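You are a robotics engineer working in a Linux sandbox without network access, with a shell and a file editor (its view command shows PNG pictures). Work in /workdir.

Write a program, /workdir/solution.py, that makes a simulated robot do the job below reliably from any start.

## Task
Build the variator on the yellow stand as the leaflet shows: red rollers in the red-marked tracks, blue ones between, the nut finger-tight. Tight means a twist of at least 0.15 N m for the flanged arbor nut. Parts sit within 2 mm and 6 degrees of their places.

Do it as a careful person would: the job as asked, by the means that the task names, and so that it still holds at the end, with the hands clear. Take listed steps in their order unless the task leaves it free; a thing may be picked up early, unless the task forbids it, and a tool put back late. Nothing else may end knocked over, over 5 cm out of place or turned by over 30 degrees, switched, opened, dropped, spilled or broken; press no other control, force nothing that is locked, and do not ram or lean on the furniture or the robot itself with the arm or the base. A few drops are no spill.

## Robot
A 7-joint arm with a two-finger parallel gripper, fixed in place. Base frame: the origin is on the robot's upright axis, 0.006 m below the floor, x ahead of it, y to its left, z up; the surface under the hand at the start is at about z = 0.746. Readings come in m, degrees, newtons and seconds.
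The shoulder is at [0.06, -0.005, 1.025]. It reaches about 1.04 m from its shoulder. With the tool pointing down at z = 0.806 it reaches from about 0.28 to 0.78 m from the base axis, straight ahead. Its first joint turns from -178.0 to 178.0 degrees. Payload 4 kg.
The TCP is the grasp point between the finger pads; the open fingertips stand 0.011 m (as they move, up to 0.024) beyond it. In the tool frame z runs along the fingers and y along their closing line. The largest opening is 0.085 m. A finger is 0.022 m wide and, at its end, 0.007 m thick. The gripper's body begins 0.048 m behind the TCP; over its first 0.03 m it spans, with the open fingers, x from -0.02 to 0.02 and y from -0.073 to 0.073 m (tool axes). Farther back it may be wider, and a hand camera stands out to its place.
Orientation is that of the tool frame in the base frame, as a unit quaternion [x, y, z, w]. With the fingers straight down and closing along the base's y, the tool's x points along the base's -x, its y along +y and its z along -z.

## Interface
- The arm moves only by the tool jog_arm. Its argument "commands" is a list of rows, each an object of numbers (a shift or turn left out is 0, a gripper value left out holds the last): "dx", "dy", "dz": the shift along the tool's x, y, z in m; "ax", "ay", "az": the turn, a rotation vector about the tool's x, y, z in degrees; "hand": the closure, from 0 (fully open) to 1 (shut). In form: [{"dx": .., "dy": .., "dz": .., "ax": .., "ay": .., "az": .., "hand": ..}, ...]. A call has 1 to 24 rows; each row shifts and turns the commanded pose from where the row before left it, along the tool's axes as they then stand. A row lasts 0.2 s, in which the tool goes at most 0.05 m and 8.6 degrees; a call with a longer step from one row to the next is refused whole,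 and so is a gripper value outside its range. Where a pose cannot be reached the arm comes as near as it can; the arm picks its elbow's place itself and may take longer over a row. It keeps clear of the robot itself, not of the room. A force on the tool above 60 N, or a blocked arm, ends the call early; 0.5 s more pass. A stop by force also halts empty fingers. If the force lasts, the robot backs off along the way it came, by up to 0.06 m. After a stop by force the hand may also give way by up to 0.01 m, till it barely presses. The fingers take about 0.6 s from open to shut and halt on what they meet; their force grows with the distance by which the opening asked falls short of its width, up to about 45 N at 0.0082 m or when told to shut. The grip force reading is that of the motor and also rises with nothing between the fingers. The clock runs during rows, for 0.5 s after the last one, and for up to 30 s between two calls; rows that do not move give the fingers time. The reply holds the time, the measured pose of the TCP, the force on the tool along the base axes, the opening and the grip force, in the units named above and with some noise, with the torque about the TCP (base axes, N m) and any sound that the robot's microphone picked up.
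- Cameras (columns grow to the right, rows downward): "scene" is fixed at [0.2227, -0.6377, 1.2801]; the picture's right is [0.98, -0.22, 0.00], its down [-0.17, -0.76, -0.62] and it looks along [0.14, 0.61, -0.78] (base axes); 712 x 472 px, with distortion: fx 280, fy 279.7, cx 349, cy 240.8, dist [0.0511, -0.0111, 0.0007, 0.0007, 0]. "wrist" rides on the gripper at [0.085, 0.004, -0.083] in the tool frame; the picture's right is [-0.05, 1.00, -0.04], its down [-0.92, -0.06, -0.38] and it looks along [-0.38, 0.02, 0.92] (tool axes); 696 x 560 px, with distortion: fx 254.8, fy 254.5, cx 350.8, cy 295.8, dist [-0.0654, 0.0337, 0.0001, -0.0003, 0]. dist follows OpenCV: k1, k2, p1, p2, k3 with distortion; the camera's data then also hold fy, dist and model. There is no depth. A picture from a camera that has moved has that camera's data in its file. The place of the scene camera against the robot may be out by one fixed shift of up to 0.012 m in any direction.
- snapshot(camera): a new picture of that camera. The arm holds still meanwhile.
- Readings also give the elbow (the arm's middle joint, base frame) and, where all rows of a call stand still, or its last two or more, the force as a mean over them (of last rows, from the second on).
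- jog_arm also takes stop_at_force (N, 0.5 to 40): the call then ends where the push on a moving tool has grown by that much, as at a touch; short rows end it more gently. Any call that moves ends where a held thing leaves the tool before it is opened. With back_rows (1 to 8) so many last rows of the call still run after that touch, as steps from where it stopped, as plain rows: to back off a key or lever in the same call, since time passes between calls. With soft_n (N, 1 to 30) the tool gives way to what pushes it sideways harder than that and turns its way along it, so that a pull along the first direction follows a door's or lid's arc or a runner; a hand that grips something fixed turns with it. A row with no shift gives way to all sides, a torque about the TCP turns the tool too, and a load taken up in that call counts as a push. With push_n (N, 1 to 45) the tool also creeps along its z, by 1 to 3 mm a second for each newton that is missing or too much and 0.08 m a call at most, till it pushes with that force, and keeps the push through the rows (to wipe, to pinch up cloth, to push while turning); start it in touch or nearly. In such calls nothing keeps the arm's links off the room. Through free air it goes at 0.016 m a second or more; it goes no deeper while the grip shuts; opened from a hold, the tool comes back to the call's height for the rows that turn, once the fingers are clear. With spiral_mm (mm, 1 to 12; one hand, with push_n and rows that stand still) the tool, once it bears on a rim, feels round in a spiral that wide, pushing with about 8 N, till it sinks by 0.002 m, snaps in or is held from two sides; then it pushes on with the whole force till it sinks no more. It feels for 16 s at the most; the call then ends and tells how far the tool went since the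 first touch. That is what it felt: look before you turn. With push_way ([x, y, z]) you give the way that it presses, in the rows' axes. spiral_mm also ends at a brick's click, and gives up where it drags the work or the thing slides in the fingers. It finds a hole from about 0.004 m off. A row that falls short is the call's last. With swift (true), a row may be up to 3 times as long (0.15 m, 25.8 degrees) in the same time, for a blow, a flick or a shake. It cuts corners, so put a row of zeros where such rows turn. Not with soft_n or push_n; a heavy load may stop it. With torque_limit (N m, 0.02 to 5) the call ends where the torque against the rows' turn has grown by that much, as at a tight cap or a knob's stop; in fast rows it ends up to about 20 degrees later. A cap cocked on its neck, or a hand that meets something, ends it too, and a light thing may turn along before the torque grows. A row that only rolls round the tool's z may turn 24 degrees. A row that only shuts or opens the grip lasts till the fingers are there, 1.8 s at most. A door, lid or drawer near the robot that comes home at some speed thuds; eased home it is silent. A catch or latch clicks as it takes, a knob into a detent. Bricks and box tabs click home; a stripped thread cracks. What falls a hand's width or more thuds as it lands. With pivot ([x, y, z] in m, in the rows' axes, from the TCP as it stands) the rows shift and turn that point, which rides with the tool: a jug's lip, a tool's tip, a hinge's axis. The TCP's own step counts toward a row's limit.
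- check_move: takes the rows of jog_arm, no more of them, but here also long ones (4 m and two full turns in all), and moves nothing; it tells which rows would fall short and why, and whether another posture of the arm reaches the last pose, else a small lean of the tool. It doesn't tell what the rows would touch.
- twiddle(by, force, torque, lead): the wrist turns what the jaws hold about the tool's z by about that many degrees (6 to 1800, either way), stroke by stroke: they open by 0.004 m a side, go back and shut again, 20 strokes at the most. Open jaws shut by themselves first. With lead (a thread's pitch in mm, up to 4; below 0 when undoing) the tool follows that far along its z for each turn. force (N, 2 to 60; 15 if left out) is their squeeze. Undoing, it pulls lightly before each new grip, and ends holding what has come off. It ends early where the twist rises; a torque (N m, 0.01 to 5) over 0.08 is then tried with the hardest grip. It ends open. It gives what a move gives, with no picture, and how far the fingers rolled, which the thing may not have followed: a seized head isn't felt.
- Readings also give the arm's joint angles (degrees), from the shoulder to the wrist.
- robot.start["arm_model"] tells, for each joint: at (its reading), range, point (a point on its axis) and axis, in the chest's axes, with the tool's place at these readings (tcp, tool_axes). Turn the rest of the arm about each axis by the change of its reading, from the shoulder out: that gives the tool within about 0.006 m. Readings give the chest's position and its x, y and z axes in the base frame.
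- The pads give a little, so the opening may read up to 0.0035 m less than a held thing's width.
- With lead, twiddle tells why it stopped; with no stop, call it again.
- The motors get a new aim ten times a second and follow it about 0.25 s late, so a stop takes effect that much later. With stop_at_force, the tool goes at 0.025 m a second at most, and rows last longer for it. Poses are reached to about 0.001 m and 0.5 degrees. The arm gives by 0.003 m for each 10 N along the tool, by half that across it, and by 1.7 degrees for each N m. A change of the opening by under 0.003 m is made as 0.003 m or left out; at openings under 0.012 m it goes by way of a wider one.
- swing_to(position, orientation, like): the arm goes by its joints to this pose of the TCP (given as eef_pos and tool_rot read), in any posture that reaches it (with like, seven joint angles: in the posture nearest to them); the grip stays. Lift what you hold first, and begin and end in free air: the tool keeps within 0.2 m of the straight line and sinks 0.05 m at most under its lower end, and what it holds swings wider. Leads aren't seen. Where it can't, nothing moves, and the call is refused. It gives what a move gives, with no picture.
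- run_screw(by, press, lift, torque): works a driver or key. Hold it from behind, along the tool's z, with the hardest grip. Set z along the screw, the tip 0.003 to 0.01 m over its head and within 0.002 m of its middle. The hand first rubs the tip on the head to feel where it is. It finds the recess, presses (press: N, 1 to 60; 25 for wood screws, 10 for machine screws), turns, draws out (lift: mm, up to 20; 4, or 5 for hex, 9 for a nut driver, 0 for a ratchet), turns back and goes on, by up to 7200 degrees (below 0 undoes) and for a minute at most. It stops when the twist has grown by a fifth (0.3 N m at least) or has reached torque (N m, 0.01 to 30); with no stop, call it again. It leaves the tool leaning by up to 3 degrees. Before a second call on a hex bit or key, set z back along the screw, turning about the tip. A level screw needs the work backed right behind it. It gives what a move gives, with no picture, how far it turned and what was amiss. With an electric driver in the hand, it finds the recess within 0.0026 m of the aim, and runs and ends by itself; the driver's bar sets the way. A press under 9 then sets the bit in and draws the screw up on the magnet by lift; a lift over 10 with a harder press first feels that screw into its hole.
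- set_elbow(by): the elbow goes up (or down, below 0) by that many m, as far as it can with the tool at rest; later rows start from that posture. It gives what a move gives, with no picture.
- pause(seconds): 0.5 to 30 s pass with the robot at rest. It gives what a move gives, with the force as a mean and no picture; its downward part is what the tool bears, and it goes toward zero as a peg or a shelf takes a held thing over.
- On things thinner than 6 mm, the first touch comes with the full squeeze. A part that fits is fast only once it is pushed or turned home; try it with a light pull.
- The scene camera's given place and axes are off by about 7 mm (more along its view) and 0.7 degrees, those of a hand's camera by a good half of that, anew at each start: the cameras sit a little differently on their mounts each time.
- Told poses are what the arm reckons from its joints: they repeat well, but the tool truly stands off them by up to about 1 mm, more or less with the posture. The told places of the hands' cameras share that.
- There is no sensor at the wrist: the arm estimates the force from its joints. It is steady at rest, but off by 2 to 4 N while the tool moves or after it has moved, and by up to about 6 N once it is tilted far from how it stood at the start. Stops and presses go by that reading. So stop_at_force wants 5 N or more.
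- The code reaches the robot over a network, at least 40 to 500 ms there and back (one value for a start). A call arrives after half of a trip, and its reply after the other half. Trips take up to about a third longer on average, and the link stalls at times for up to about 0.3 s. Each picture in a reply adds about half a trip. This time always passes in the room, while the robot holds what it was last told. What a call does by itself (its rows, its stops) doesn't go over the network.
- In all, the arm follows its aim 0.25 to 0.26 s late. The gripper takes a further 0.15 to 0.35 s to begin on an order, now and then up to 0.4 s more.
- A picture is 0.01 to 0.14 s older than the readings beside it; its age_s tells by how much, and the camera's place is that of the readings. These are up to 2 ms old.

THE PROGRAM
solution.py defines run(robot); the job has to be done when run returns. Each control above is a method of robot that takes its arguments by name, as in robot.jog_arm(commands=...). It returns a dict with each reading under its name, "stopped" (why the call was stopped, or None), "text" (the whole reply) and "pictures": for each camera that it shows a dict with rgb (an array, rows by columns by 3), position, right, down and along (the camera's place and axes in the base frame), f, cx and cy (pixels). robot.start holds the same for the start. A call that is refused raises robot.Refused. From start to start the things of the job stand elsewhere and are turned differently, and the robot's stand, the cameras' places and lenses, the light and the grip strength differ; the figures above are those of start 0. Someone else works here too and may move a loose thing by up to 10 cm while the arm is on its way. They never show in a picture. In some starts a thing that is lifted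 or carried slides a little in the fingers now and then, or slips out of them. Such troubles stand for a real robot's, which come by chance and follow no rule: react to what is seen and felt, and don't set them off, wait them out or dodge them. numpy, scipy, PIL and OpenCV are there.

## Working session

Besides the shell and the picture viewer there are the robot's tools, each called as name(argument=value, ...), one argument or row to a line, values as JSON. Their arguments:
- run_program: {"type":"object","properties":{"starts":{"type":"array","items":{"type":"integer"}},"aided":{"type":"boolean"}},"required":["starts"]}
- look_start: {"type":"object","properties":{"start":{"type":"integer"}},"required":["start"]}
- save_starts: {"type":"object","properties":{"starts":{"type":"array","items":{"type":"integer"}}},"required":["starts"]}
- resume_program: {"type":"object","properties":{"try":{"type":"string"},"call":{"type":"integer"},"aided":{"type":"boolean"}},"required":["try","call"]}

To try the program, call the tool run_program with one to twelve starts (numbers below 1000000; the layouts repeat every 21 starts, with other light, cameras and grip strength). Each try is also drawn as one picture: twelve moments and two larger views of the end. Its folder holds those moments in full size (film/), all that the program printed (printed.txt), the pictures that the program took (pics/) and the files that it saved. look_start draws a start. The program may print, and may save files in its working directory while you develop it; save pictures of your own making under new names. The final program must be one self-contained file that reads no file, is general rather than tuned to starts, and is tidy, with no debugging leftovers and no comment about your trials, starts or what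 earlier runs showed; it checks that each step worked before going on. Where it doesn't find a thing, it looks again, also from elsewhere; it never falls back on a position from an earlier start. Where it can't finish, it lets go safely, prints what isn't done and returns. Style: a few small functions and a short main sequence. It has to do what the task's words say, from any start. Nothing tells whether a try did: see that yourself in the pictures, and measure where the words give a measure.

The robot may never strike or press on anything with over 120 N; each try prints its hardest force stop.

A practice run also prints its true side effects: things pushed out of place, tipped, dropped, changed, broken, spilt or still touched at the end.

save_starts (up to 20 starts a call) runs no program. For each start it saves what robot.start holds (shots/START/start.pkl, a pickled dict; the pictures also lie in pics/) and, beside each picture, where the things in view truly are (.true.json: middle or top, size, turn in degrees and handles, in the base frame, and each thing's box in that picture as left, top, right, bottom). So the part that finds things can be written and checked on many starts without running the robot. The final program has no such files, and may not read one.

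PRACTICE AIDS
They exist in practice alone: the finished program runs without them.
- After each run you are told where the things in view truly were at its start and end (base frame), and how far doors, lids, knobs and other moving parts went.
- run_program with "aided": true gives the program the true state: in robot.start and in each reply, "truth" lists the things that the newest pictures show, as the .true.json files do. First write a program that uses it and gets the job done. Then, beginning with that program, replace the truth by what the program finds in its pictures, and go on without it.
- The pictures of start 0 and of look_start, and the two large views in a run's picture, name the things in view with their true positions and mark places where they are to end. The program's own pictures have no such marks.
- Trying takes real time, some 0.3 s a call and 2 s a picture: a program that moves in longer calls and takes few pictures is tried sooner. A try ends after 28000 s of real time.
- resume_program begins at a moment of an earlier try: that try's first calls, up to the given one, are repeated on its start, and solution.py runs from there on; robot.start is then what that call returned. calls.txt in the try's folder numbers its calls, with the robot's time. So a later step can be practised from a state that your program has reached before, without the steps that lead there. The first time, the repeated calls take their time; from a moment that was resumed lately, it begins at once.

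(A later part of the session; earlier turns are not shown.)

```bash
cd /workdir && cat src/h_build.py
```

```text
# ---------------------------------------------------------------- handling

PECKS = [(0, 0), (0, 0), *circle(0.8, 2), *circle(1.7, 2), *spun(circle(0.9, 4), 45),
         *circle(2.7, 2), *spun(circle(1.8, 4), 45)]


class Fitter:
    """Moves the parts. held is the part in the hand, posed in the tool frame; taken lists the grasps so far."""

    def __init__(self, arm):
        self.arm, self.eye = arm, Eye(arm)
        self.bench = Bench(self.eye)
        self.held, self.taken = None, []

    def aloft(self, pose):
        """The pose, at a height where the hand clears all that is on the table."""
        lowest = min(pose[2, 3], outline(Thing(self.bench.wrist, pose))[:, 2].min() + 20)
        return self.arm.drawn_in(nudged(pose, (self.bench.foot[2] + 200 - lowest) * Z))

    def rise(self):
        above = self.aloft(self.arm.aim)
        if above[2, 3] > self.arm.pose[2, 3] + 5:
            self.arm.move(above)

    def fly_over(self, pose):
        self.rise()
        self.arm.travel(self.aloft(pose))

    def stepped_back(self, tool, rise, back=60, aside=0):
        """A free pose above the tool's from which the camera sees its work at another angle."""
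        ways = [(-back, aside, rise), (-back, -aside, rise), (0, 1.5 * aside, rise), (0, -1.5 * aside, rise)]
        for way in ways + [(0, 0, rise + 30)]:
            pose = self.arm.drawn_in(nudged(tool, carry(turn(heading(tool[:, 0]) * Z), way)))
            if self.bench.is_free(pose, 60, self.bench.things()):
                break
        return pose

    def look(self):
        held = [Thing(self.held.shape, self.arm.pose @ self.held.pose)] if self.arm.load else []
        return self.eye.look(self.bench.built + held)

    def look_round(self, target, distance=320):
        """Views of the target from three sides."""
        self.rise()
        self.arm.grip(85)
        views = [self.eye.look_at(target + np.r_[aside, 0], distance) for aside in circle(70, 3)]
        for view in views:
            view.blockers += self.bench.built
        return views

    def seek(self, part):
        """Find a part again: under the hand first, then by the stand, all over the table and in its seat."""
        bench, seats = self.bench, self.bench.seats(part)
        centre = np.r_[self.arm.pose[:2, 3], bench.foot[2]]
        sightings = bench.look_for(part, self.look_round(centre), centre, 180, seats)
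        if bench.missing(part):
            close = self.look_round(bench.foot + 80 * Z, 220)
            sightings += bench.look_for(part, close, bench.foot, 180, seats)
            if bench.missing(part):
                bench.views = close + self.eye.tour(bench.foot)
                sightings += bench.look_for(part, bench.views, bench.foot, 620, seats)
            if bench.missing(part) and not bench.confirm(part, seats, close, CREDIBLE):
                bench.note(sightings, CREDIBLE)

    def inspect(self, grasp):
        """Bring the open fingers close over a part, and see from two sides how it lies."""
        arm, thing = self.arm, grasp.thing
        viewpoint = self.stepped_back(grasp.tool, 55, aside=45)
        self.fly_over(viewpoint)
        arm.grip(grasp.width + 7)
        arm.move(viewpoint)
        views = [self.look()]
        seen = pinpoint(thing, views, thing.shape.kind.rests)
        if seen.score > CREDIBLE:
            arm.move(arm.drawn_in(nudged(grasp.tool, 45 * Z)))
            arm.feel(nudged(grasp.tool, 22 * Z), speed=25)
            views.append(self.look())
            seen = pinpoint(thing, views, thing.shape.kind.rests)
        if seen.score < (CREDIBLE + CERTAIN) / 2 or likeness(seen, views[-1:]) < FAINT:
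            self.bench.blanks.append(middle(thing))
            raise Trouble("it is not where it was seen")
        return seen

    def approach(self, things):
        """Go to one of these parts; gives a grasp that suits the way it lies."""
        bench, first = self.bench, things[0]
        try:
            grasp = bench.choose_grasp(things)
            bench.forget(grasp.thing)
        except NoWay:
            bench.forget(first)
            bench.blanks.append(middle(first))
            grasp = bench.choose_grasp([pinpoint(first, self.look_round(middle(first)), first.shape.kind.rests)])
        for _ in range(3):
            planned, grasp = grasp, bench.choose_grasp([self.inspect(grasp)], grasp)
            if length(difference(grasp.tool, planned.tool)[1]) < 25 and grasp.width == planned.width:
                return grasp
        return grasp._replace(tool=nudged(grasp.tool, middle(self.inspect(grasp)) - middle(grasp.thing)))

    def pick(self, grasp):
        """Take the part and lift it."""
        arm, bench = self.arm, self.bench
        arm.move(nudged(grasp.tool, 18 * Z))
        short = arm.feel(grasp.tool, speed=14)
        if short > 3:
            tips = lattice([-8, 0, 8], np.array([-1, 1]) * (arm.opening / 2 + 3), [fingertip(arm.opening)])
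            bench.bumps.append(carry(arm.pose, tips).reshape(-1, 3))
        if short > 6.5:
            bench.loose.append(grasp.thing)
            raise Trouble("something is in the way of the fingers")
        arm.grip(grasp.width - (4 if grasp.shallow or short > 5 else 10))
        if abs(arm.opening - grasp.width) > 2.5:
            arm.grip(max(arm.opening, grasp.width) + 7)
            raise Trouble("the fingers missed it")
        arm.load, self.held = arm.opening, grasp.held
        self.taken.append(grasp)
        self.held.pose[:3, 3] -= carry(inv(grasp.tool), arm.pose[:3, 3]) * [1, 0, 1]
        bench.bumps.clear()
        arm.move(nudged(arm.aim, 30 * Z), speed=60)

    def check_hold(self, view):
        """See how the part sits in the fingers, as it may have slid. Only a large one shows its distance."""
        part, pose, line = self.held.shape, view.tool @ self.held.pose, view.tool[:3, 1]
        steady = refined(Thing(part, pose), [view], (1, 0.3, 0.3, 0.5, 2, 1), view.tool)
        ray, span = unit(pose[:3, 3] - view.pose[:3, 3]), np.arange(-9, 9.1, 0.5)
        spots = pose[:3, 3] + lattice(span, span if is_large(part) else [0]) @ [np.cross(ray, line), ray]
        attitudes = [turn(tilt * line) @ attitude(pose) @ turn(spin * Z)
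                     for tilt in range(-21, 22, 3) for spin in range(-6, 7, 2)]
        slid = refined(*candidates(part, [view], spots, attitudes), [view], (1, 0.5, 1, 1, 5, 2), view.tool)
        doubt = 0.1 if length(difference(steady.pose, pose)[0]) < 1.3 else 0
        self.held = Thing(part, inv(view.tool) @ (slid if slid.score > steady.score + doubt else steady).pose)

    def line_up(self):
        """Bring the held part over its seat; gives the tool's pose for that seat."""
        arm, bench, part = self.arm, self.bench, self.held.shape
        tool = bench.way_to_seat(self.held)
        if tool is None or abs(arm.load - part.kind.holds[0].width * part.size) > 2.5:
            raise Trouble("it cannot be built in as it is held")
        hover = nudged(tool, bench.headroom(part) * Z)
        self.fly_over(self.stepped_back(hover, 40))
        views = [self.look()]
        arm.move(hover, speed=80)
        views.append(self.look())
        bench.register(views)
        if bench.face:
            bench.follow_spin(views)
        if part.kind.count == 1:
            self.check_hold(views[1])
        tools = (np.array(bench.seats(part, True))[:, None] @ part.spins @ inv(self.held.pose)).reshape(-1, 4, 4)
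        tool = min(tools, key=lambda option: sum(map(length, difference(option, tool))))
        if slope(-tool[:3, 2]) > 1.5 * part.kind.slant:
            raise Trouble("it has turned in the fingers")
        return tool

    def insert(self, tool):
        """Lower the held part into its fit, trying close by where it catches."""
        arm, part = self.arm, self.held.shape
        goal = nudged(tool, part.kind.proud * part.size * Z)
        goal[2, 3] = max(goal[2, 3], outline(self.bench.built[0])[:, 2].max() - PALM + 3)
        short = arm.pose[2, 3] - goal[2, 3] - 4
        for aside in PECKS:
            aim = nudged(goal, goal[:3, :2] @ aside * [1, 1, 0])
            arm.move(nudged(aim, (short + 4) * Z), speed=30)
            short = arm.feel(nudged(aim, -2 * Z)) - 2
            if short < 2.5:
                return
        arm.move(nudged(tool, self.bench.headroom(part) * Z), speed=40)
        raise Trouble("it does not go in")

    def release(self, part):
        """Let go of the seated part, and draw back; gives views of it."""
        arm = self.arm
        if arm.load:
            arm.grip(arm.load + 4)
        arm.move(nudged(arm.aim, 25 * Z), speed=60)
        views = [self.look()]
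        arm.move(arm.drawn_in(nudged(arm.aim, max(self.bench.headroom(part) - 25, 0) * Z)))
        for viewpoint in [self.stepped_back(arm.aim, 10, *way) for way in ((45, 35), (100, -35))]:
            arm.move(viewpoint)
            views.append(self.look())
        return views

    def lay_down(self):
        """Set the held part down beside the stand, on its usual face if the hand can turn that far."""
        arm, bench, last = self.arm, self.bench, self.taken[-1]
        tool, laid = bench.way_to_table(self.held, self.taken[-3:]) or (last.tool, last.thing)
        self.fly_over(tool)
        arm.move(arm.drawn_in(nudged(tool, 55 * Z)))
        arm.feel(nudged(tool, 9 * Z), speed=25)
        if arm.feel(nudged(tool, -7 * Z)) > 25:
            raise Trouble("it does not come down to the table")
        bench.loose.append(laid)
        arm.grip(arm.load + 7)
        arm.move(nudged(arm.aim, 30 * Z), speed=60)

    def secure(self):
        """Move any roller that might roll off its board's edge to a safe place."""
        for thing in list(self.bench.loose):
            if thing.shape.kind.prisms is ROLLER and self.bench.overhangs(thing) and not self.arm.load:
                with suppress(Trouble):
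                    self.pick(self.approach([thing]))
                    self.lay_down()

    def attempt(self, part):
        """One try at building in a part of this kind, from wherever the last one left off."""
        if self.arm.load:
            self.lay_down()
        if self.bench.missing(part):
            self.seek(part)
        things = [thing for thing in self.bench.loose if thing.shape is part]
        if things:
            self.pick(self.approach(things))
            self.insert(self.line_up())
            if not self.bench.confirm(part, self.bench.seats(part), self.release(part)):
                raise Trouble("it does not lie in its seat")

    def install(self, part):
        """Build in all parts of this kind, taking them anew or looking for them as need be."""
        reason = "it is not to be found"
        for _ in range(8 + 2 * part.kind.count):
            try:
                self.attempt(part)
            except Trouble as trouble:
                reason = trouble
            if sum(thing.shape is part for thing in self.bench.built) == part.kind.count:
                return
        raise Trouble(f"{part.kind.name}: {reason}")

    def run_down(self, nut):
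        """Twiddle the nut, following it down its thread; tells whether the twist rose well above finger-tight."""
        arm, size = self.arm, float(self.bench.size)
        width, out = nut.shape.kind.holds[0].width * size, heading(arm.outward(middle(nut)))
        grip = nut.pose[:3, 3] + (fingertip(width) + 4.5) * Z
        self.fly_over(shift(*grip) @ downward(out + wrapped(heading(nut.pose[:, 0]) - out, 60)))
        for share in (0, 0.35, 0.7, 0.7, 0.8, 0.9):
            arm.grip(width + 11)
            arm.feel(shift(*grip - share * THREAD * size * Z) @ downward(heading(arm.pose[:, 0])), speed=20)
            stopped = arm.call("twiddle", by=1800, force=15, torque=0.4, lead=PITCH * size)
            if share > 0.5 and "rose to the torque" in (stopped or ""):
                return True
        arm.grip(width + 11)
        return False

    def tighten(self):
        """Tighten the nut, and see that it has come down on the washer."""
        nut = self.bench.built.pop()
        seat = nudged(self.bench.seats(nut.shape)[0], -THREAD * self.bench.size * Z)
        for _ in range(3):
            with suppress(Trouble):
                if self.run_down(nut) and self.bench.confirm(nut.shape, [seat], self.release(nut.shape)):
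                    return
        raise Trouble("the nut does not become tight")

    def withdraw(self):
        """Put down whatever is still held, and lift the hand clear."""
        if self.arm.load:
            with suppress(Trouble):
                self.lay_down()
        with suppress(Trouble):
            self.rise()


def run(robot):
    steps = [kind.name for kind in KINDS] + ["tightening"]
    try:
        fitter = Fitter(Arm(robot))
        try:
            fitter.secure()
            for part in fitter.bench.parts:
                fitter.install(part)
                steps.pop(0)
            fitter.tighten()
        finally:
            fitter.withdraw()
        print("The variator is built and its nut is tight.")
    except Trouble as trouble:
        print(f"Stopped ({trouble}). Not done: {', '.join(steps)}.")
```

```bash
cd /workdir && cat src/a_geo.py src/b_shapes.py src/c_vision.py
```

```text
"""Builds the scooter variator on its stand, guided by the wrist camera and by touch.

Lengths are in mm and angles in degrees; a pose is a 4 x 4 matrix in the base frame.
"""
from collections import namedtuple
from contextlib import suppress
from functools import lru_cache
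from itertools import islice, product

import cv2
import numpy as np
from numpy.linalg import inv
from scipy.spatial.transform import Rotation

X, Y, Z = np.eye(3)


class Trouble(Exception):
    """A step did not work."""


class NoWay(Trouble):
    """The arm cannot make a move."""


# ---------------------------------------------------------------- geometry

def shift(x=0.0, y=0.0, z=0.0):
    pose = np.eye(4)
    pose[:3, 3] = x, y, z
    return pose


def turn(vector):
    pose = np.eye(4)
    pose[:3, :3] = cv2.Rodrigues(np.radians(np.asarray(vector, float)))[0]
    return pose


def nudged(pose, by=(0, 0, 0), about=(0, 0, 0)):
    """The pose shifted, and turned about its own origin, along the base axes."""
    result = turn(about) @ pose
    result[:3, 3] = pose[:3, 3] + by
    return result


def attitude(pose):
    return nudged(pose, -pose[:3, 3])


def carry(pose, points):
    return np.asarray(points, float) @ pose[:3, :3].T + pose[:3, 3]


def difference(goal, pose):
    """The shift and the turn, along the base axes, that lead from pose to goal."""
    rotation = Rotation.from_matrix(goal[:3, :3] @ pose[:3, :3].T)
    return goal[:3, 3] - pose[:3, 3], rotation.as_rotvec(degrees=True)


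def length(vector):
    return np.linalg.norm(vector, axis=-1)


def unit(vector):
    return vector / np.maximum(length(vector), 1e-9)[..., None]


def heading(vector):
    return np.degrees(np.arctan2(vector[1], vector[0]))


def wrapped(angle, period=360):
    return (angle + period / 2) % period - period / 2


def slope(axis):
    """The angle between this axis and the upright."""
    return np.degrees(np.arccos(np.clip(axis[..., 2], -1, 1)))


def lattice(*axes):
    return np.stack(np.meshgrid(*axes, indexing="ij"), -1).astype(float)


def around(centre, radius, step, heights):
    """A grid of points about a place, at each of these heights."""
    span = np.arange(-(radius // step), radius // step + 1) * step
    return lattice(centre[0] + span, centre[1] + span, heights)


# ---------------------------------------------------------------- shapes

Prism = namedtuple("Prism", "outline low high bore", defaults=[0])
Thing = namedtuple("Thing", "shape pose score", defaults=[0.0])


def circle(radius, corners=40):
    angles = np.arange(corners) * 2 * np.pi / corners
    return radius * np.c_[np.cos(angles), np.sin(angles)]


def box(x0, x1, y0, y1):
    return np.array([[x0, y0], [x1, y0], [x1, y1], [x0, y1]], float)


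def spun(outline, angle):
    return outline @ turn(angle * Z)[:2, :2].T


def prism_edges(outline, low, high, spacing):
    """Points on a prism's edges: place, direction, and the normals of the two faces there."""
    corners = np.c_[outline, np.zeros(len(outline))]
    sides = np.roll(corners, -1, 0) - corners
    normals = np.cross(unit(sides), Z)

    def spread(extent):
        count = max(1, round(extent / spacing))
        return (np.arange(count) + 0.5) / count

    for corner, side, normal, before in zip(corners, sides, normals, np.roll(normals, 1, 0)):
        for share in spread(length(side)):
            yield corner + share * side + high * Z, unit(side), normal, Z
            yield corner + share * side + low * Z, unit(side), normal, -Z
        for share in spread(high - low) if high - low > spacing else ():
            yield corner + (low + share * (high - low)) * Z, Z, normal, before


class Shape:
    """A solid made of upright prisms, with its origin in the middle of its foot.

    clarity is the share of its edges that stand out in a picture.
    """

    def __init__(self, prisms, size=1.0, clarity=0.8):
        self.size, self.clarity = size, clarity
        prisms = [Prism(*(size * np.asarray(value) for value in p)) for p in prisms]
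        corners = np.array([(*xy, z) for p in prisms for xy in p.outline for z in p[1:3]])
        self.low, self.high = corners.min(0), corners.max(0)
        self.radius, self.height = length(corners[:, :2]).max(), self.high[2]
        self.cell = 0.4 if self.radius < 20 else 1.0
        self.origin = self.low - 2 * self.cell
        self.solid = np.zeros(((self.high - self.origin) / self.cell + 3).astype(int), bool)
        edges = []
        for prism in prisms:
            outlines = [prism.outline] + ([circle(prism.bore)[::-1]] if prism.bore else [])
            for outline in outlines:
                edges += prism_edges(outline, prism.low, prism.high, 4 * self.cell)
            self.fill(outlines, prism.low, prism.high)
        self.points, self.directions, self.left, self.right = self.without_seams(np.array(edges)).swapaxes(0, 1)
        self.sharp = (self.left * self.right).sum(1) < 0.8
        inside = np.random.default_rng(0).choice(np.flatnonzero(self.solid == self.solid.max()), 40)
        self.body = np.transpose(np.unravel_index(inside, self.solid.shape)) * self.cell + self.origin

    def fill(self, outlines, low, high):
        layer = np.zeros(self.solid.shape[:2], np.uint8)
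        cells = [(o - self.origin[:2])[:, ::-1] / self.cell for o in outlines]
        cv2.fillPoly(layer, [c.round().astype(np.int32) for c in cells], 1)
        core = cv2.erode(layer, np.ones((3, 3), np.uint8)) > 0
        first, last = np.round((np.array([low, high]) - self.origin[2]) / self.cell).astype(int)
        self.solid[:, :, first + 1:max(last, first + 2)] |= core[:, :, None]

    def without_seams(self, edges):
        """The edges other than those where one prism stands flush on another."""
        points, _, left, right = edges.swapaxes(0, 1)
        within, without = (self.contains(points + 2.5 * self.cell * (right + way * left)) for way in (-1, 1))
        return edges[without | ~within | (right[:, 2] == 0)]

    def resembles(self, rgb, distance):
        """How well each colour, seen from this distance, suits the shape, from 0 to 1."""
        return np.ones(rgb.shape[:-1])

    def facing(self, eye):
        """For each edge point, whether the face on its left, and that on its right, is turned to the eye."""
        return [((eye - self.points) * normals).sum(1) > 0 for normals in (self.left, self.right)]

    def telling(self, edges, pose, eye):
        """The sets of these edges by which the shape may be recognised, the likeliest first."""
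        return [edges]

    def contains(self, points):
        cells = np.round((points - self.origin) / self.cell).astype(int)
        cells = np.clip(cells, 0, np.array(self.solid.shape) - 1)
        return self.solid[cells[..., 0], cells[..., 1], cells[..., 2]]

    def hides(self, points, eye):
        """Whether the solid stands between each point and the eye."""
        rays = unit(eye - points) + 1e-9
        walls = (np.array([self.low, self.high])[:, None] - points) / rays
        enter, leave = np.maximum(walls.min(0).max(1), 0), walls.max(0).min(1)
        hidden = enter < leave
        steps = np.linspace(enter[hidden], leave[hidden], 60)[..., None]
        hidden[hidden] = self.contains(points[hidden] + steps * rays[hidden]).any(0)
        return hidden


def fingertip(opening):
    """How far the fingertips stand beyond the TCP at this opening."""
    return np.sqrt(57.5 ** 2 - (opening / 2 - 5.6) ** 2) - 32.8


@lru_cache
def hand(opening):
    """The room that the gripper takes up, in the tool frame."""
    tip, inner = fingertip(opening), opening / 2
    finger = [(box(-13, 13, inner - 1.5, inner + 9), tip - 39, tip + 1.5),
              (box(-10, 10, inner + 2, inner + 17), tip - 36, tip - 8),
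              (box(-22, 22, min(inner - 2, 14), inner + 34), tip - 66, tip - 36)]
    return Shape([Prism(spun(outline, angle), low, high)
                  for outline, low, high in finger for angle in (0, 180)]
                 + [Prism(box(-22, 22, -75, 75), -90, 2 - PALM)])


PALM = 48
WRIST = [Prism(circle(45), -150, -78), Prism(circle(68), -230, -150), Prism(box(40, 112, -42, 42), -170, -62)]
STAND = [Prism(box(-70, 70, -65, 65), 0, 12), Prism(circle(16), 12, 29.5),
         Prism(circle(6.5), 30, 106.5), Prism(circle(5.85), 106.5, 121.5)]
FINNED = [Prism(circle(56, 80), 7.5, 9.7), Prism(circle(15), 20.5, 29, 6.8)]
SHIM = [Prism(circle(16), 0, 1.2, 7.6)]
BOSS = [Prism(circle(11.8), 0, 38.5, 7.4)]
MOVABLE = [Prism(circle(17.5), 8, 36.3, 13.6), Prism(circle(13.6), 0, 36.3, 12.3),
           Prism(circle(56, 60), 11.4, 13.4, 15.5), Prism(circle(51.3, 60), 13.4, 24, 48.3),
           *(Prism(spun(box(43, 51, -2.4, 2.4), angle), 14, 39.2) for angle in (0, 120, 240)),
           *(Prism(spun(box(17, 47, y, y + 2.2), angle), 11, 20.3)
             for angle in range(30, 360, 60) for y in (-9.8, 7.6))]
ROLLER = [Prism(circle(8.8), 0, 14, 5.5)]
NOTCHED = np.vstack([box(39.3, 51.6, -6.4, 6.4)[[1, 0, 3, 2]], circle(52, 72)[2:23]])
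RAMP = [Prism(np.vstack([spun(NOTCHED, angle) for angle in (0, 120, 240)]), 0, 2.8),
        Prism(circle(21), 2.8, 12.8, 7.4)]
GUIDE = [Prism(np.array([[-5.7, -w], [5.7, -w], [5.7, -2.8], [-2.6, -2.8],
                         [-2.6, 2.8], [5.7, 2.8], [5.7, w], [-5.7, w]]), low, high)
         for w, low, high in ((6, 0, 4), (8, 4, 14))]
COLLAR = [Prism(circle(12.7), 0, 11.8, 7.5)]
WASHER = [Prism(circle(14), 0, 2, 6.6)]
NUT = [Prism(circle(12.2), 0, 1.8, 6.1), Prism(circle(10.9, 6), 1.8, 12.8, 6.1)]


# ---------------------------------------------------------------- pictures

def camera_pose(picture):
    pose = shift(*np.multiply(picture["position"], 1000))
    axes = np.array([picture["right"], picture["down"], picture["along"]]).T
    pose[:3, :3] = Rotation.from_matrix(axes).as_matrix()
    return pose


def sample(image, pixels):
    """The image's values at these pixels, zero outside it."""
    flat = np.asarray(pixels, np.float32).reshape(-1, 2)
    rows = np.resize(flat, (len(flat) // 256 + 1, 256, 2))
    values = cv2.remap(image, rows, None, cv2.INTER_LINEAR).reshape(-1, *image.shape[2:])
    return np.float32(values[:len(flat)]).reshape(np.shape(pixels)[:-1] + image.shape[2:])


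class View:
    """A picture with its camera's pose, its edges, the known things that block it and its white balance."""

    def __init__(self, picture, pose, blockers=(), gains=1):
        self.picture, self.pose, self.blockers, self.gains = picture, pose, list(blockers), gains
        self.focal = np.array([picture["f"], picture.get("fy", picture["f"])])
        self.centre = np.array([picture["cx"], picture["cy"]])
        self.distortion = picture.get("dist", np.zeros(5))
        self.rgb = np.ascontiguousarray(picture["rgb"], np.uint8)
        soft = cv2.GaussianBlur(16 * np.sqrt(self.rgb.astype(np.float32) + 4), (0, 0), 0.7)
        dx, dy = cv2.Scharr(soft, -1, 1, 0), cv2.Scharr(soft, -1, 0, 1)
        xx, yy, xy = (dx * dx).sum(2), (dy * dy).sum(2), (dx * dy).sum(2)
        self.dx, self.dy = dx.astype(np.int16), dy.astype(np.int16)
        self.grain = float(3 * np.sqrt(np.quantile(xx + yy, 0.3)) + 64)
        self.slant = np.dstack([xx - yy, 2 * xy]) / (xx + yy + self.grain ** 2)[..., None]

    def pixels(self, points):
        local = (points - self.pose[:3, 3]) @ self.pose[:3, :3]
        flat = local[..., :2] / np.maximum(local[..., 2:], 1)
        k1, k2, p1, p2, k3 = self.distortion
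        r2 = np.minimum((flat ** 2).sum(-1, keepdims=True), 4)
        bent = flat * (1 + r2 * (k1 + r2 * (k2 + r2 * k3)) + 2 * flat @ [[p2], [p1]])
        return (bent + r2 * [p2, p1]) * self.focal + self.centre

    def distance(self, point):
        return length(point - self.pose[:3, 3])

    def colours(self, points, offsets=0):
        return self.gains * sample(self.rgb, self.pixels(points) + offsets)

    def shows(self, points, owner=None):
        """Whether each point is in the picture, and behind no blocker other than its owner."""
        pixels, eye = self.pixels(points), self.pose[:3, 3]
        shown = ((pixels > 3) & (pixels < np.array(self.rgb.shape[1::-1]) - 4)).all(-1)
        shown &= unit(points - eye) @ self.pose[:3, 2] > 0.55
        for thing in self.blockers:
            if thing.shape is not owner:
                back = inv(thing.pose)
                shown[shown] = ~thing.shape.hides(carry(back, points[shown]), carry(back, eye))
        return shown

    def visible_edges(self, thing):
        """The numbers of the thing's edge points that this view should show."""
        shape, eye = thing.shape, carry(inv(thing.pose), self.pose[:3, 3])
        left, right = shape.facing(eye)
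        edges = np.flatnonzero(np.where(shape.sharp, left | right, left != right))
        edges = edges[self.shows(carry(thing.pose, shape.points[edges]), shape)]
        just_outside = shape.points + (shape.left + shape.right) * shape.cell / 4
        return edges[~shape.hides(just_outside[edges], eye)]

    def telling_edges(self, thing):
        return thing.shape.telling(self.visible_edges(thing), thing.pose, self.pose[:3, 3])

    def trace(self, thing, edges):
        """The pixels of these edge points, and the edges' normals in the picture."""
        points = thing.shape.points[edges]
        ends = np.array([points, points + thing.shape.directions[edges] / 10])
        pixels, ahead = self.pixels(carry(thing.pose, ends))
        return pixels, unit(ahead - pixels)[:, ::-1] * [1, -1]

    def support(self, pixels, normals):
        """How many of these edge points the picture bears out; edges that all run one way count little."""
        slants = np.c_[normals ** 2 @ [1, -1], 2 * normals.prod(1)]
        votes = (sample(self.slant, pixels) * slants).sum(-1)
        return votes.sum(-1) - 1.4 * length(votes @ (slants - slants.sum(0) / max(len(slants), 1)))

    def snap_to_edges(self, pixels, normals, reach):
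        """The nearby edge along each normal, and how clear it is."""
        steps = np.arange(-2 * reach - 1, 2 * reach + 1.1, 0.5)
        line = pixels[:, None] + steps[:, None] * normals[:, None]
        nx, ny = normals.T[..., None, None]
        change = length(sample(self.dx, line) * nx + sample(self.dy, line) * ny)
        before, here, after = change[:, :-4], change[:, 2:-2], change[:, 4:]
        peaks = (here >= change[:, 1:-3]) & (here > change[:, 3:-1])
        merit = peaks * np.sqrt(here) * np.exp(-0.5 * (steps[2:-2] / reach) ** 2)
        best = np.arange(len(pixels)), merit.argmax(1)
        bend = np.maximum(2 * here - before - after, 1e-3)[best]
        offset = steps[2:-2][best[1]] + np.clip((after - before)[best] / bend / 2, -0.5, 0.5)
        clarity = peaks[best] * here[best] ** 2 / (here[best] ** 2 + self.grain ** 2)
        return pixels + offset[:, None] * normals, clarity


def fit(scene, spread, reaches=(3, 2, 1.5, 1, 1)):
    """The numbers for which scene(numbers), a list of (view, thing), lies on the pictures' edges.

    spread tells how far from zero each number may be expected to lie.
    """
    numbers, spread = np.zeros(len(spread)), np.asarray(spread, float)
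    for reach in reaches:
        matches = []
        for view, thing in scene(numbers * spread):
            edges = view.visible_edges(thing)
            pixels, normals = view.trace(thing, edges)
            matches.append((edges, normals, *view.snap_to_edges(pixels, normals, reach)))

        def misses(trial):
            return np.concatenate([
                ((view.pixels(carry(thing.pose, thing.shape.points[edges])) - found) * normals).sum(1)
                for (view, thing), (edges, normals, found, _) in zip(scene(trial * spread), matches)])

        clarity = np.concatenate([match[3] for match in matches])
        miss, prior = misses(numbers), np.eye(len(numbers))
        slopes = np.array([(misses(numbers + 0.01 * row) - miss) / 0.01 for row in prior])
        step = np.zeros_like(numbers)
        for _ in range(5):
            weighted = slopes * clarity / (1 + ((miss + step @ slopes) / (0.5 * reach)) ** 2)
            step = -np.linalg.solve(weighted @ slopes.T + prior, weighted @ miss + numbers)
        numbers = numbers + step
    return numbers * spread


def nearest(views, point):
    """The few views that show the point best."""
    showing = [view for view in views if view.shows(point[None])[0]]
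    return sorted(showing or views, key=lambda view: view.distance(point))[:4]


def likeness(thing, views):
    """How well the pictures show the thing's edges and colour where they belong; about 1 is usual."""
    def tally(view):
        tallies = [(view.support(*view.trace(thing, edges)), len(edges)) for edges in view.telling_edges(thing)]
        return max(tallies, key=lambda pair: pair[0] / (pair[1] + 5))

    shape, body = thing.shape, carry(thing.pose, thing.shape.body)
    support, count = np.sum([tally(view) for view in views], 0)
    colours = np.concatenate([view.colours(body[view.shows(body, shape)]) for view in views])
    distance = min(view.distance(body[0]) for view in views)
    return support / (count + 10) / shape.clarity * shape.resembles(colours.sum(0) / max(len(colours), 1), distance)


def refined(thing, views, spread=(3, 3, 3, 5, 5, 10), axes=np.eye(4)):
    """The thing fitted to the pictures; spread is its freedom along and about these axes."""
    def moved(numbers):
        by, about = numbers.reshape(2, 3) @ axes[:3, :3].T
        return Thing(thing.shape, nudged(thing.pose, by, about))

    result = moved(fit(lambda numbers: [(view, moved(numbers)) for view in views], spread))
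    return result._replace(score=likeness(result, views))


def search(shape, views, spots, attitudes):
    """A quick likeness of the shape for each attitude at each of these spots, which lie close together."""
    centre = spots.mean(0)
    things = [Thing(shape, shift(*centre) @ attitude) for attitude in attitudes]
    views = [(v, (v.pixels(spots) - v.pixels(centre))[:, None]) for v in nearest(views, centre)]
    body = carry(things[0].pose, shape.body[:12])
    colours = np.median([view.colours(body, offsets).mean(1) for view, offsets in views], 0)
    suits = shape.resembles(colours, views[0][0].distance(centre))
    votes, counts = np.zeros((len(things), len(spots))), np.full((len(things), 1), 30)
    likely = suits > 0.5
    for row, thing in enumerate(things if likely.any() else ()):
        for view, offsets in views:
            edges = view.telling_edges(thing)[0]
            pixels, normals = view.trace(thing, edges[::len(edges) // 70 + 1])
            votes[row, likely] += view.support(pixels + offsets[likely], normals)
            counts[row] += len(pixels)
    return votes / counts * suits


def candidates(shape, views, spots, attitudes, count=1):
    """The likeliest poses of the shape among these spots and attitudes, the best first."""
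    spots = spots.reshape(-1, 3)
    scores, rows = np.zeros(len(spots)), np.zeros(len(spots), int)
    patches = (spots[:, :2] - spots[:, :2].min(0)) // 60 @ [1, 1000]
    for patch in np.unique(patches):
        here = np.flatnonzero(patches == patch)
        table = search(shape, views, spots[here], attitudes)
        scores[here], rows[here] = table.max(0), table.argmax(0)
    for _ in range(count):
        top = scores.argmax()
        yield Thing(shape, shift(*spots[top]) @ attitudes[rows[top]], scores[top])
        scores[length(spots[:, :2] - spots[top, :2]) < shape.radius] = -1
```

```bash
cd /workdir && cat src/d_arm.py src/e_eye.py src/f_parts.py
```

```text
# ---------------------------------------------------------------- the arm

def downward(yaw):
    """The tool pointing down, with its camera on the side of this heading."""
    return turn(yaw * Z) @ turn(180 * X)


class Arm:
    """The robot's controls in poses and mm.

    aim is the commanded pose, pose the measured one, and load the width of what is held.
    """

    def __init__(self, robot):
        self.robot, self.load = robot, 0
        model = robot.start["arm_model"]
        base, shoulder, _, elbow, _, wrist, _ = np.multiply(model["point"], 1000)
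        self.shoulder = np.multiply(robot.start["chest position"], 1000) + [*base[:2], shoulder[2]]
        self.links = length(np.diff([shoulder, elbow, wrist, np.multiply(model["tcp"], 1000)], axis=0))
        self.read(robot.start)

    def read(self, reply):
        self.pose = self.aim = shift(*np.multiply(reply["eef_pos"], 1000))
        self.pose[:3, :3] = Rotation.from_quat(reply["tool_rot"]).as_matrix()
        self.opening = reply["opening"] * 1000

    def call(self, control, **arguments):
        """Use a control; tells why it stopped early, if it did."""
        try:
            reply = getattr(self.robot, control)(**arguments)
        except self.robot.Refused as refusal:
            raise NoWay(f"the robot refused a move ({refusal})") from refusal
        self.read(reply)
        if self.opening < self.load - 3:
            self.load = 0
            raise Trouble("it slipped out of the fingers")
        return reply["stopped"]

    def outward(self, point):
        return unit((point - self.shoulder) * [1, 1, 0])

    def posture(self, pose):
        """The joint angles for this pose with the elbow up, or None if it is out of reach."""
        upper, fore, last = self.links
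        wrist = carry(pose, -last * Z) - self.shoulder
        bend = (wrist @ wrist - upper ** 2 - fore ** 2) / (2 * upper * fore)
        if not -0.8 < bend < 0.96:
            return None
        elbow = np.arccos(bend)
        lift = (np.arctan2(length(wrist[:2]), wrist[2])
                - np.arctan2(fore * np.sin(elbow), upper + fore * bend))
        lift, elbow = np.degrees([lift, elbow])
        forearm = turn(heading(wrist) * Z) @ turn((lift + elbow) * Y)
        roll, pitch, spin = Rotation.from_matrix((forearm.T @ pose)[:3, :3]).as_euler("ZYZ", True)
        return [heading(wrist), lift, 0, elbow, -roll, pitch, wrapped(180 - spin)]

    def reaches(self, pose):
        joints = self.posture(pose)
        return joints is not None and joints[5] < 112 and abs(joints[6]) < 165

    def drawn_in(self, pose):
        """The pose, brought as much nearer to the robot as its reach requires."""
        options = (nudged(pose, -way * self.outward(pose[:3, 3])) for way in range(0, 200, 5))
        return next(filter(self.posture, options), pose)

    def effort(self, pose):
        """How far the tool is from pointing down, with its camera turned away from the robot."""
        twist = wrapped(heading(pose[:3, 0]) - heading(pose[:3, 3] - self.shoulder))
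        return slope(-pose[:3, 2]) + abs(twist) / 20

    def swing(self, goal):
        """Go through free air by the joints."""
        joints = self.posture(goal)
        if joints is None:
            raise NoWay("a place is out of reach")
        if self.call("swing_to", position=(goal[:3, 3] / 1000).tolist(),
                     orientation=Rotation.from_matrix(goal[:3, :3]).as_quat().tolist(),
                     like=np.clip(joints, -170, 170).tolist()):
            raise Trouble("the arm was stopped on its way")

    def travel(self, goal):
        """Swing there or, where the robot finds no way, go past a plain posture, if need be in straight lines."""
        with suppress(NoWay):
            return self.swing(goal)
        out = self.outward((self.pose[:3, 3] + goal[:3, 3]) / 2)
        x, y, _ = self.shoulder + 480 * out
        for stop in (shift(x, y, max(self.pose[2, 3], goal[2, 3])) @ downward(heading(out)), goal):
            try:
                self.swing(stop)
            except NoWay:
                self.move(stop)

    def jog(self, goal, speed, **options):
        """Go in a straight line; tells why the arm stopped, if it did."""
        by, about = difference(goal, self.aim)
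        count = int(max(length(by) / (0.2 * speed), length(about) / 8)) + 1
        rows = []
        for share in np.arange(count) / count:
            step = np.array([by / 1000, about]) @ nudged(self.aim, about=share * about)[:3, :3] / count
            rows.append(dict(zip(("dx", "dy", "dz", "ax", "ay", "az"), step.ravel().tolist())))
        for first in range(0, count, 24):
            stopped = self.call("jog_arm", commands=rows[first:first + 24], **options)
            if stopped:
                return stopped
        self.aim = goal

    def move(self, goal, speed=150):
        """Go in a straight line through free air, where the measured pose corrects the aim."""
        if self.jog(goal, speed):
            raise Trouble("the arm was stopped on its way")
        by, about = difference(self.pose, goal)
        share = 0.3 if length(by) < 1.5 and length(about) < 1 else 1
        self.aim = nudged(goal, share * by, share * about)

    def feel(self, goal, speed=10):
        """Go gently until something is touched; tells how far above the goal that was."""
        self.jog(goal, speed, stop_at_force=7)
        return self.pose[2, 3] - goal[2, 3]

    def grip(self, opening):
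        """Drive the fingers to this opening, or against what lies between them."""
        aim, self.load = self.aim, 0
        self.call("jog_arm", commands=[{"hand": float(np.clip(1 - opening / 85, 0, 1))}])
        self.aim = aim


# ---------------------------------------------------------------- the wrist camera

FINGER_STRIPS = [Prism(box(10.9, 11, y, y + 5.2), -26.3, 7.5) for y in (43.9, -49.1)]
TABLE_HEIGHTS = np.arange(722, 772, 8)


class Eye:
    """The wrist camera. told is its place on the tool as given, mount as calibrated."""

    def __init__(self, arm):
        self.arm, self.gains = arm, 1
        self.told = self.mount = inv(arm.pose) @ camera_pose(self.picture())

    def picture(self, camera="wrist"):
        return self.arm.robot.snapshot(camera=camera)["pictures"][camera]

    def look(self, blockers=()):
        """A new view, which also holds the tool's pose at that moment."""
        picture = self.picture()
        tool = camera_pose(picture) @ inv(self.told)
        blockers = [Thing(hand(round(self.arm.opening)), tool), *blockers]
        view = View(picture, tool @ self.mount, blockers, self.gains)
        view.tool = tool
        return view

    def look_at(self, target, distance, yaw=0, tilt=0):
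        """A view of the target; yaw and tilt count from the way out from the robot."""
        out = self.arm.outward(target)
        for angle in range(tilt, 70, 3):
            pose = turn(angle * np.cross(out, Z)) @ downward(heading(out) + yaw)
            pose[:3, 3] = target - carry(pose, self.mount[:3, 3] + distance * unit(Z - 0.25 * X))
            if self.arm.posture(pose):
                break
        self.arm.travel(self.arm.drawn_in(pose))
        return self.look()

    def tour(self, centre):
        """Views of the table on both sides of this place."""
        out, stops = self.arm.outward(centre), [(130, 60), (370, 40), (360, -140), (130, -130)]
        return [self.look_at(centre + left * np.cross(Z, out) + ahead * out, 320, tilt=12)
                for left, ahead in stops + [(-left, ahead) for left, ahead in stops[::-1]]]

    def calibrate(self, stand, views, reaches, fingers=0):
        """Fit the camera's mount, with the stand's pose and size, to views from all round.

        The open fingers, which every picture shows, count as much as so many views.
        """
        mount = self.mount
        mean = View(dict(views[0].picture, rgb=sum(v.rgb / len(views) for v in views)), mount)
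        strips = [(mean, Thing(Shape(FINGER_STRIPS), np.eye(4)))] * fingers

        def scene(numbers):
            mean.pose = self.mount = nudged(mount, numbers[:3], numbers[3:6])
            for view in views:
                view.pose = view.tool @ self.mount
            pose = nudged(stand.pose, numbers[6:9], numbers[9] * Z)
            pose[:3, :3] *= 1 + numbers[10]
            return [(view, Thing(stand.shape, pose)) for view in views] + strips

        spread = [5, 5, 5, 0.5, 0.5, 0.5, 5, 5, 8, 3, 0.04]
        pose = scene(fit(scene, spread, reaches))[0][1].pose
        shape = Shape(STAND, stand.shape.size * pose[2, 2])
        pose[:3, :3] /= pose[2, 2]
        return Thing(shape, pose, likeness(Thing(shape, pose), views))

    def balance_white(self, views):
        """Take out the colour cast, by the grey flanks of the open fingers."""
        flanks = lattice([10], [-47, 47], range(-24, 6, 2)).reshape(-1, 3)
        self.gains = 110 / np.mean([view.colours(carry(view.tool, flanks)) for view in views], (0, 1))
        for view in views:
            view.gains = self.gains


def yellow_patch(views):
    """The middle of the most stand-like yellow patch at the table's height."""
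    grid = around((0, 0), 900, 4, [TABLE_HEIGHTS.mean() + 11])[:, :, 0]
    scores = []
    for view in views:
        rgb = view.colours(grid)
        yellow = (np.minimum(rgb[..., 0], 1.4 * rgb[..., 1]) - rgb[..., 2]) / (rgb.max(2) + 40)
        scores.append(cv2.blur(yellow, (31, 31)) - 0.7 * cv2.blur(yellow, (61, 61)))
    return grid.reshape(-1, 3)[np.max(scores, 0).argmax()]


def survey(eye):
    """The stand, and views of the table round it; calibrates the camera on the way."""
    arm, scene = eye.arm, eye.picture("scene")
    clues = [View(scene, camera_pose(scene)), eye.look()]
    for distance in (270, 300, 330):
        views = [eye.look_at(yellow_patch(clues), distance + 70)]
        centre = yellow_patch(views)
        views += [eye.look_at(centre, distance, yaw) for yaw in (-120, 120, 0)]
        out = arm.outward(centre)
        attitudes = [turn((heading(out) - angle) * Z) for angle in range(0, 180, 3)]
        stand, = candidates(Shape(STAND, 0.96), views[:1], around(centre, 20, 2, TABLE_HEIGHTS), attitudes)
        stand.pose[2, 3] = TABLE_HEIGHTS.mean()
        stand = eye.calibrate(stand, views, (14, 12, 10, 8, 6, 5, 4, 3, 2))
        if stand.score > 0.75:
            views += eye.tour(centre)
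            stand = eye.calibrate(stand, views, (6, 5, 4, 3, 2, 1.5))
            stand = eye.calibrate(stand, views, (3, 2, 1.5, 1, 1), fingers=10)
            eye.balance_white(views)
            return stand, views
        eye.mount = eye.told
        clues = [eye.look_at(carry(turn(angle * Z), [550, 0, centre[2]]), 450) for angle in (30, -15, -60)]
    raise Trouble("the yellow stand is not to be seen")


# ---------------------------------------------------------------- the parts

# The fingers close to this width along the axis, on the point at this height. Their tips reach
# past it by depth, and no corner of them may sink further under it than room.
Hold = namedtuple("Hold", "width axis height depth room")

# A part looks the same when spun by its period. rests are the turns that lay it on a face, the
# usual one first. It ends at the height seat over the table. The hand takes it to proud above
# that, leaning by slant at the most.
Kind = namedtuple("Kind", "name count prisms colour clarity period rests seat holds proud slant",
                  defaults=[0, 33])
ROUND, UPRIGHT, LEANING, LYING, OVERTURNED = 5, 0 * Y, 35 * Y, 90 * Y, 180 * Y
THREAD, PITCH = 7.7, 1.25

KINDS = [
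    Kind("finned face", 1, FINNED, (180, 181, 181), 0.77, ROUND, [UPRIGHT, LEANING], 23.3,
         [Hold(30.4, Y, 26, 4, 4.7)]),
    Kind("shim", 1, SHIM, (190, 172, 105), 0.8, ROUND, [UPRIGHT, LEANING], 52.3,
         [Hold(32, Y, 0.6, 4.6, 6.5)], proud=5),
    Kind("boss", 1, BOSS, (140, 135, 126), 0.56, ROUND, [UPRIGHT, LYING], 53.5,
         [Hold(24, Y, 28, 8, 10), Hold(39, Z, 19.5, 6, 10)]),
    Kind("movable face", 1, MOVABLE, (126, 123, 118), 0.63, 120, [UPRIGHT, LEANING], 53.5,
         [Hold(34.6, Y, 31, 7, 9)]),
    *(Kind(name, 3, ROLLER, colour, 0.58, ROUND, [LYING, UPRIGHT], 71.3,
           [Hold(14, Z, 7, 1.5, 7), Hold(17.6, Y, 7, 3, 5.5)], proud=5, slant=8)
      for name, colour in (("red roller", (172, 63, 53)), ("blue roller", (66, 96, 166)))),
    Kind("ramp plate", 1, RAMP, (88, 91, 97), 0.6, 120, [UPRIGHT, LEANING], 82.5,
         [Hold(42, Y, 8.5, 4, 4.7)]),
    Kind("slide guide", 3, GUIDE, (182, 178, 159), 0.68, 360,
         [UPRIGHT, LYING, -LYING, 90 * X, -90 * X, OVERTURNED], 80.9,
         [Hold(16, Y, 10, 3.3, 5), Hold(11.4, X, 10, 3.3, 5), Hold(14, Z, 7, 3, 5)]),
    Kind("collar", 1, COLLAR, (80, 79, 81), 0.62, ROUND, [UPRIGHT, LEANING, LYING], 95.3,
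         [Hold(26, Y, 8, 4, 6), Hold(12, Z, 6, 4, 10)]),
    Kind("washer", 1, WASHER, (190, 189, 189), 0.83, ROUND, [UPRIGHT, LEANING], 107.3,
         [Hold(28, Y, 1, 4.5, 7)], proud=2),
    Kind("nut", 1, NUT, (158, 134, 71), 0.54, 60, [UPRIGHT, LEANING, 102 * X, OVERTURNED], 109.3 + THREAD,
         [Hold(19, Y, 8, 4, 5.3), Hold(24.4, X, 1, 3, 10)], slant=20),
]


def tone(rgb):
    """A colour's redness and blueness, and the logarithm of its brightness."""
    bright = np.max(rgb, -1, keepdims=True) + 15
    return np.concatenate([np.dot(rgb, [[1, 0], [-1, -1], [0, 1]]) / bright, np.log(bright)], -1)


class Part(Shape):
    """A kind of part, in the size that it has here."""

    def __init__(self, kind, size):
        super().__init__(kind.prisms, size, kind.clarity)
        self.kind = kind
        self.spins = np.array([turn(angle * Z) for angle in range(0, 360, kind.period)])

    def resembles(self, rgb, distance):
        """From close by, where metal may glare or mirror the hand, colour counts less."""
        usual = tone(self.kind.colour)
        slack = [0.1 + 0.2 * length(usual[:2])] * 2 + [0.5]
        return np.clip(2 - np.abs((tone(rgb) - usual) / slack).max(-1), 0.7 * (distance < 200), 1)

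    def telling(self, edges, pose, eye):
        """Of a guide, the lit upper face stands out from wood or, if its sides are lit too, its silhouette."""
        if self.kind.prisms is not GUIDE:
            return [edges]
        up, eye = pose[2, :3], carry(inv(pose), eye)
        up = unit(up * (np.abs(up) == np.abs(up).max()))
        upper = (np.maximum(self.left @ up, self.right @ up) > 0.6) & ((self.points - self.height / 2 * Z) @ up > 0)
        rim = edges[np.not_equal(*self.facing(eye))[edges]]
        silhouette = rim[~self.hides(self.points[rim], 2 * self.points[rim] - eye)]
        return [edges[upper[edges]], silhouette] if up @ unit(eye) > 0.55 else [silhouette]

    def resting(self, rest, yaws):
        """Its poses on a level surface, with its middle over the origin."""
        pose = turn(rest) @ shift(z=-self.height / 2)
        pose[2, 3] -= carry(pose, self.points)[:, 2].min()
        return [turn(yaw * Z) @ pose for yaw in yaws]

    def aspects(self, rest, step):
        """Those of its resting poses that look clearly different."""
        span = 360 if self.kind.period == 360 or length(rest) % 180 else step
        return self.resting(rest, range(0, span, step))


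# ---------------------------------------------------------------- finding things

FAINT, CREDIBLE, CERTAIN = 0.36, 0.5, 0.66
LEVEL, LOOSE = (3, 3, 3, 0.1, 0.1, 10), (3, 3, 3, 15, 15, 10)


def middle(thing):
    return carry(thing.pose, thing.shape.height / 2 * Z)


def outline(thing):
    return carry(thing.pose, thing.shape.points)


def is_large(shape):
    return shape.radius > 40


def best(things):
    return max(things, key=lambda thing: thing.score)


def best_spin(thing, views, angles, *freedom):
    """The thing refined from the likeliest of these spins about its axis."""
    options = [Thing(thing.shape, thing.pose @ turn(angle * Z)) for angle in angles]
    options.sort(key=lambda option: -likeness(option, views))
    return best(refined(option, views, *freedom) for option in options[:3])


def leaning(thing, views):
    """The thing fitted to the pictures, free to lean."""
    return refined(refined(thing, views, LOOSE), views, LOOSE)


def pinpoint(thing, views, rests):
    """The pose of a part that lies about there, in one of these rests."""
    part, options = thing.shape, []
    views = nearest(views, middle(thing))
    spots = around(middle(thing), 6, 1, outline(thing)[:, 2].min() + np.arange(-9, 10, 3))
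    guesses = [next(candidates(part, views, spots, part.aspects(rest, 15))) for rest in rests]
    for guess, rest in zip([*guesses, thing], [*rests, LEANING]):
        found = refined(guess, views, LEVEL)
        free = leaning(found, views)
        found, spread = (free, LOOSE) if free.score > found.score + 0.08 else (found, LEVEL)
        if part.kind.period in (60, 120):
            found = best_spin(found, views, range(0, part.kind.period, 5), spread)
        options.append(found._replace(score=found.score * (0.9 if rest is LEANING else 1)))
    return best(options)


def find_leaflet(views, foot, out):
    """The pose of the leaflet's lower edge, which is looked for behind the stand's foot."""
    edge, span = Shape([Prism(box(-210, 210, 0, 3), 0, 2)]), np.arange(-150, 150)[:, None]
    attitudes = [turn((heading(out) - 90 + angle) * Z) for angle in np.arange(-30, 30, 0.5)]
    line, = candidates(edge, views, foot + (230 + span) * out, attitudes)
    line, = candidates(edge, views, carry(line.pose, 1.5 * span * X), [turn(heading(line.pose[:, 0]) * Z)])
    return line.pose
```

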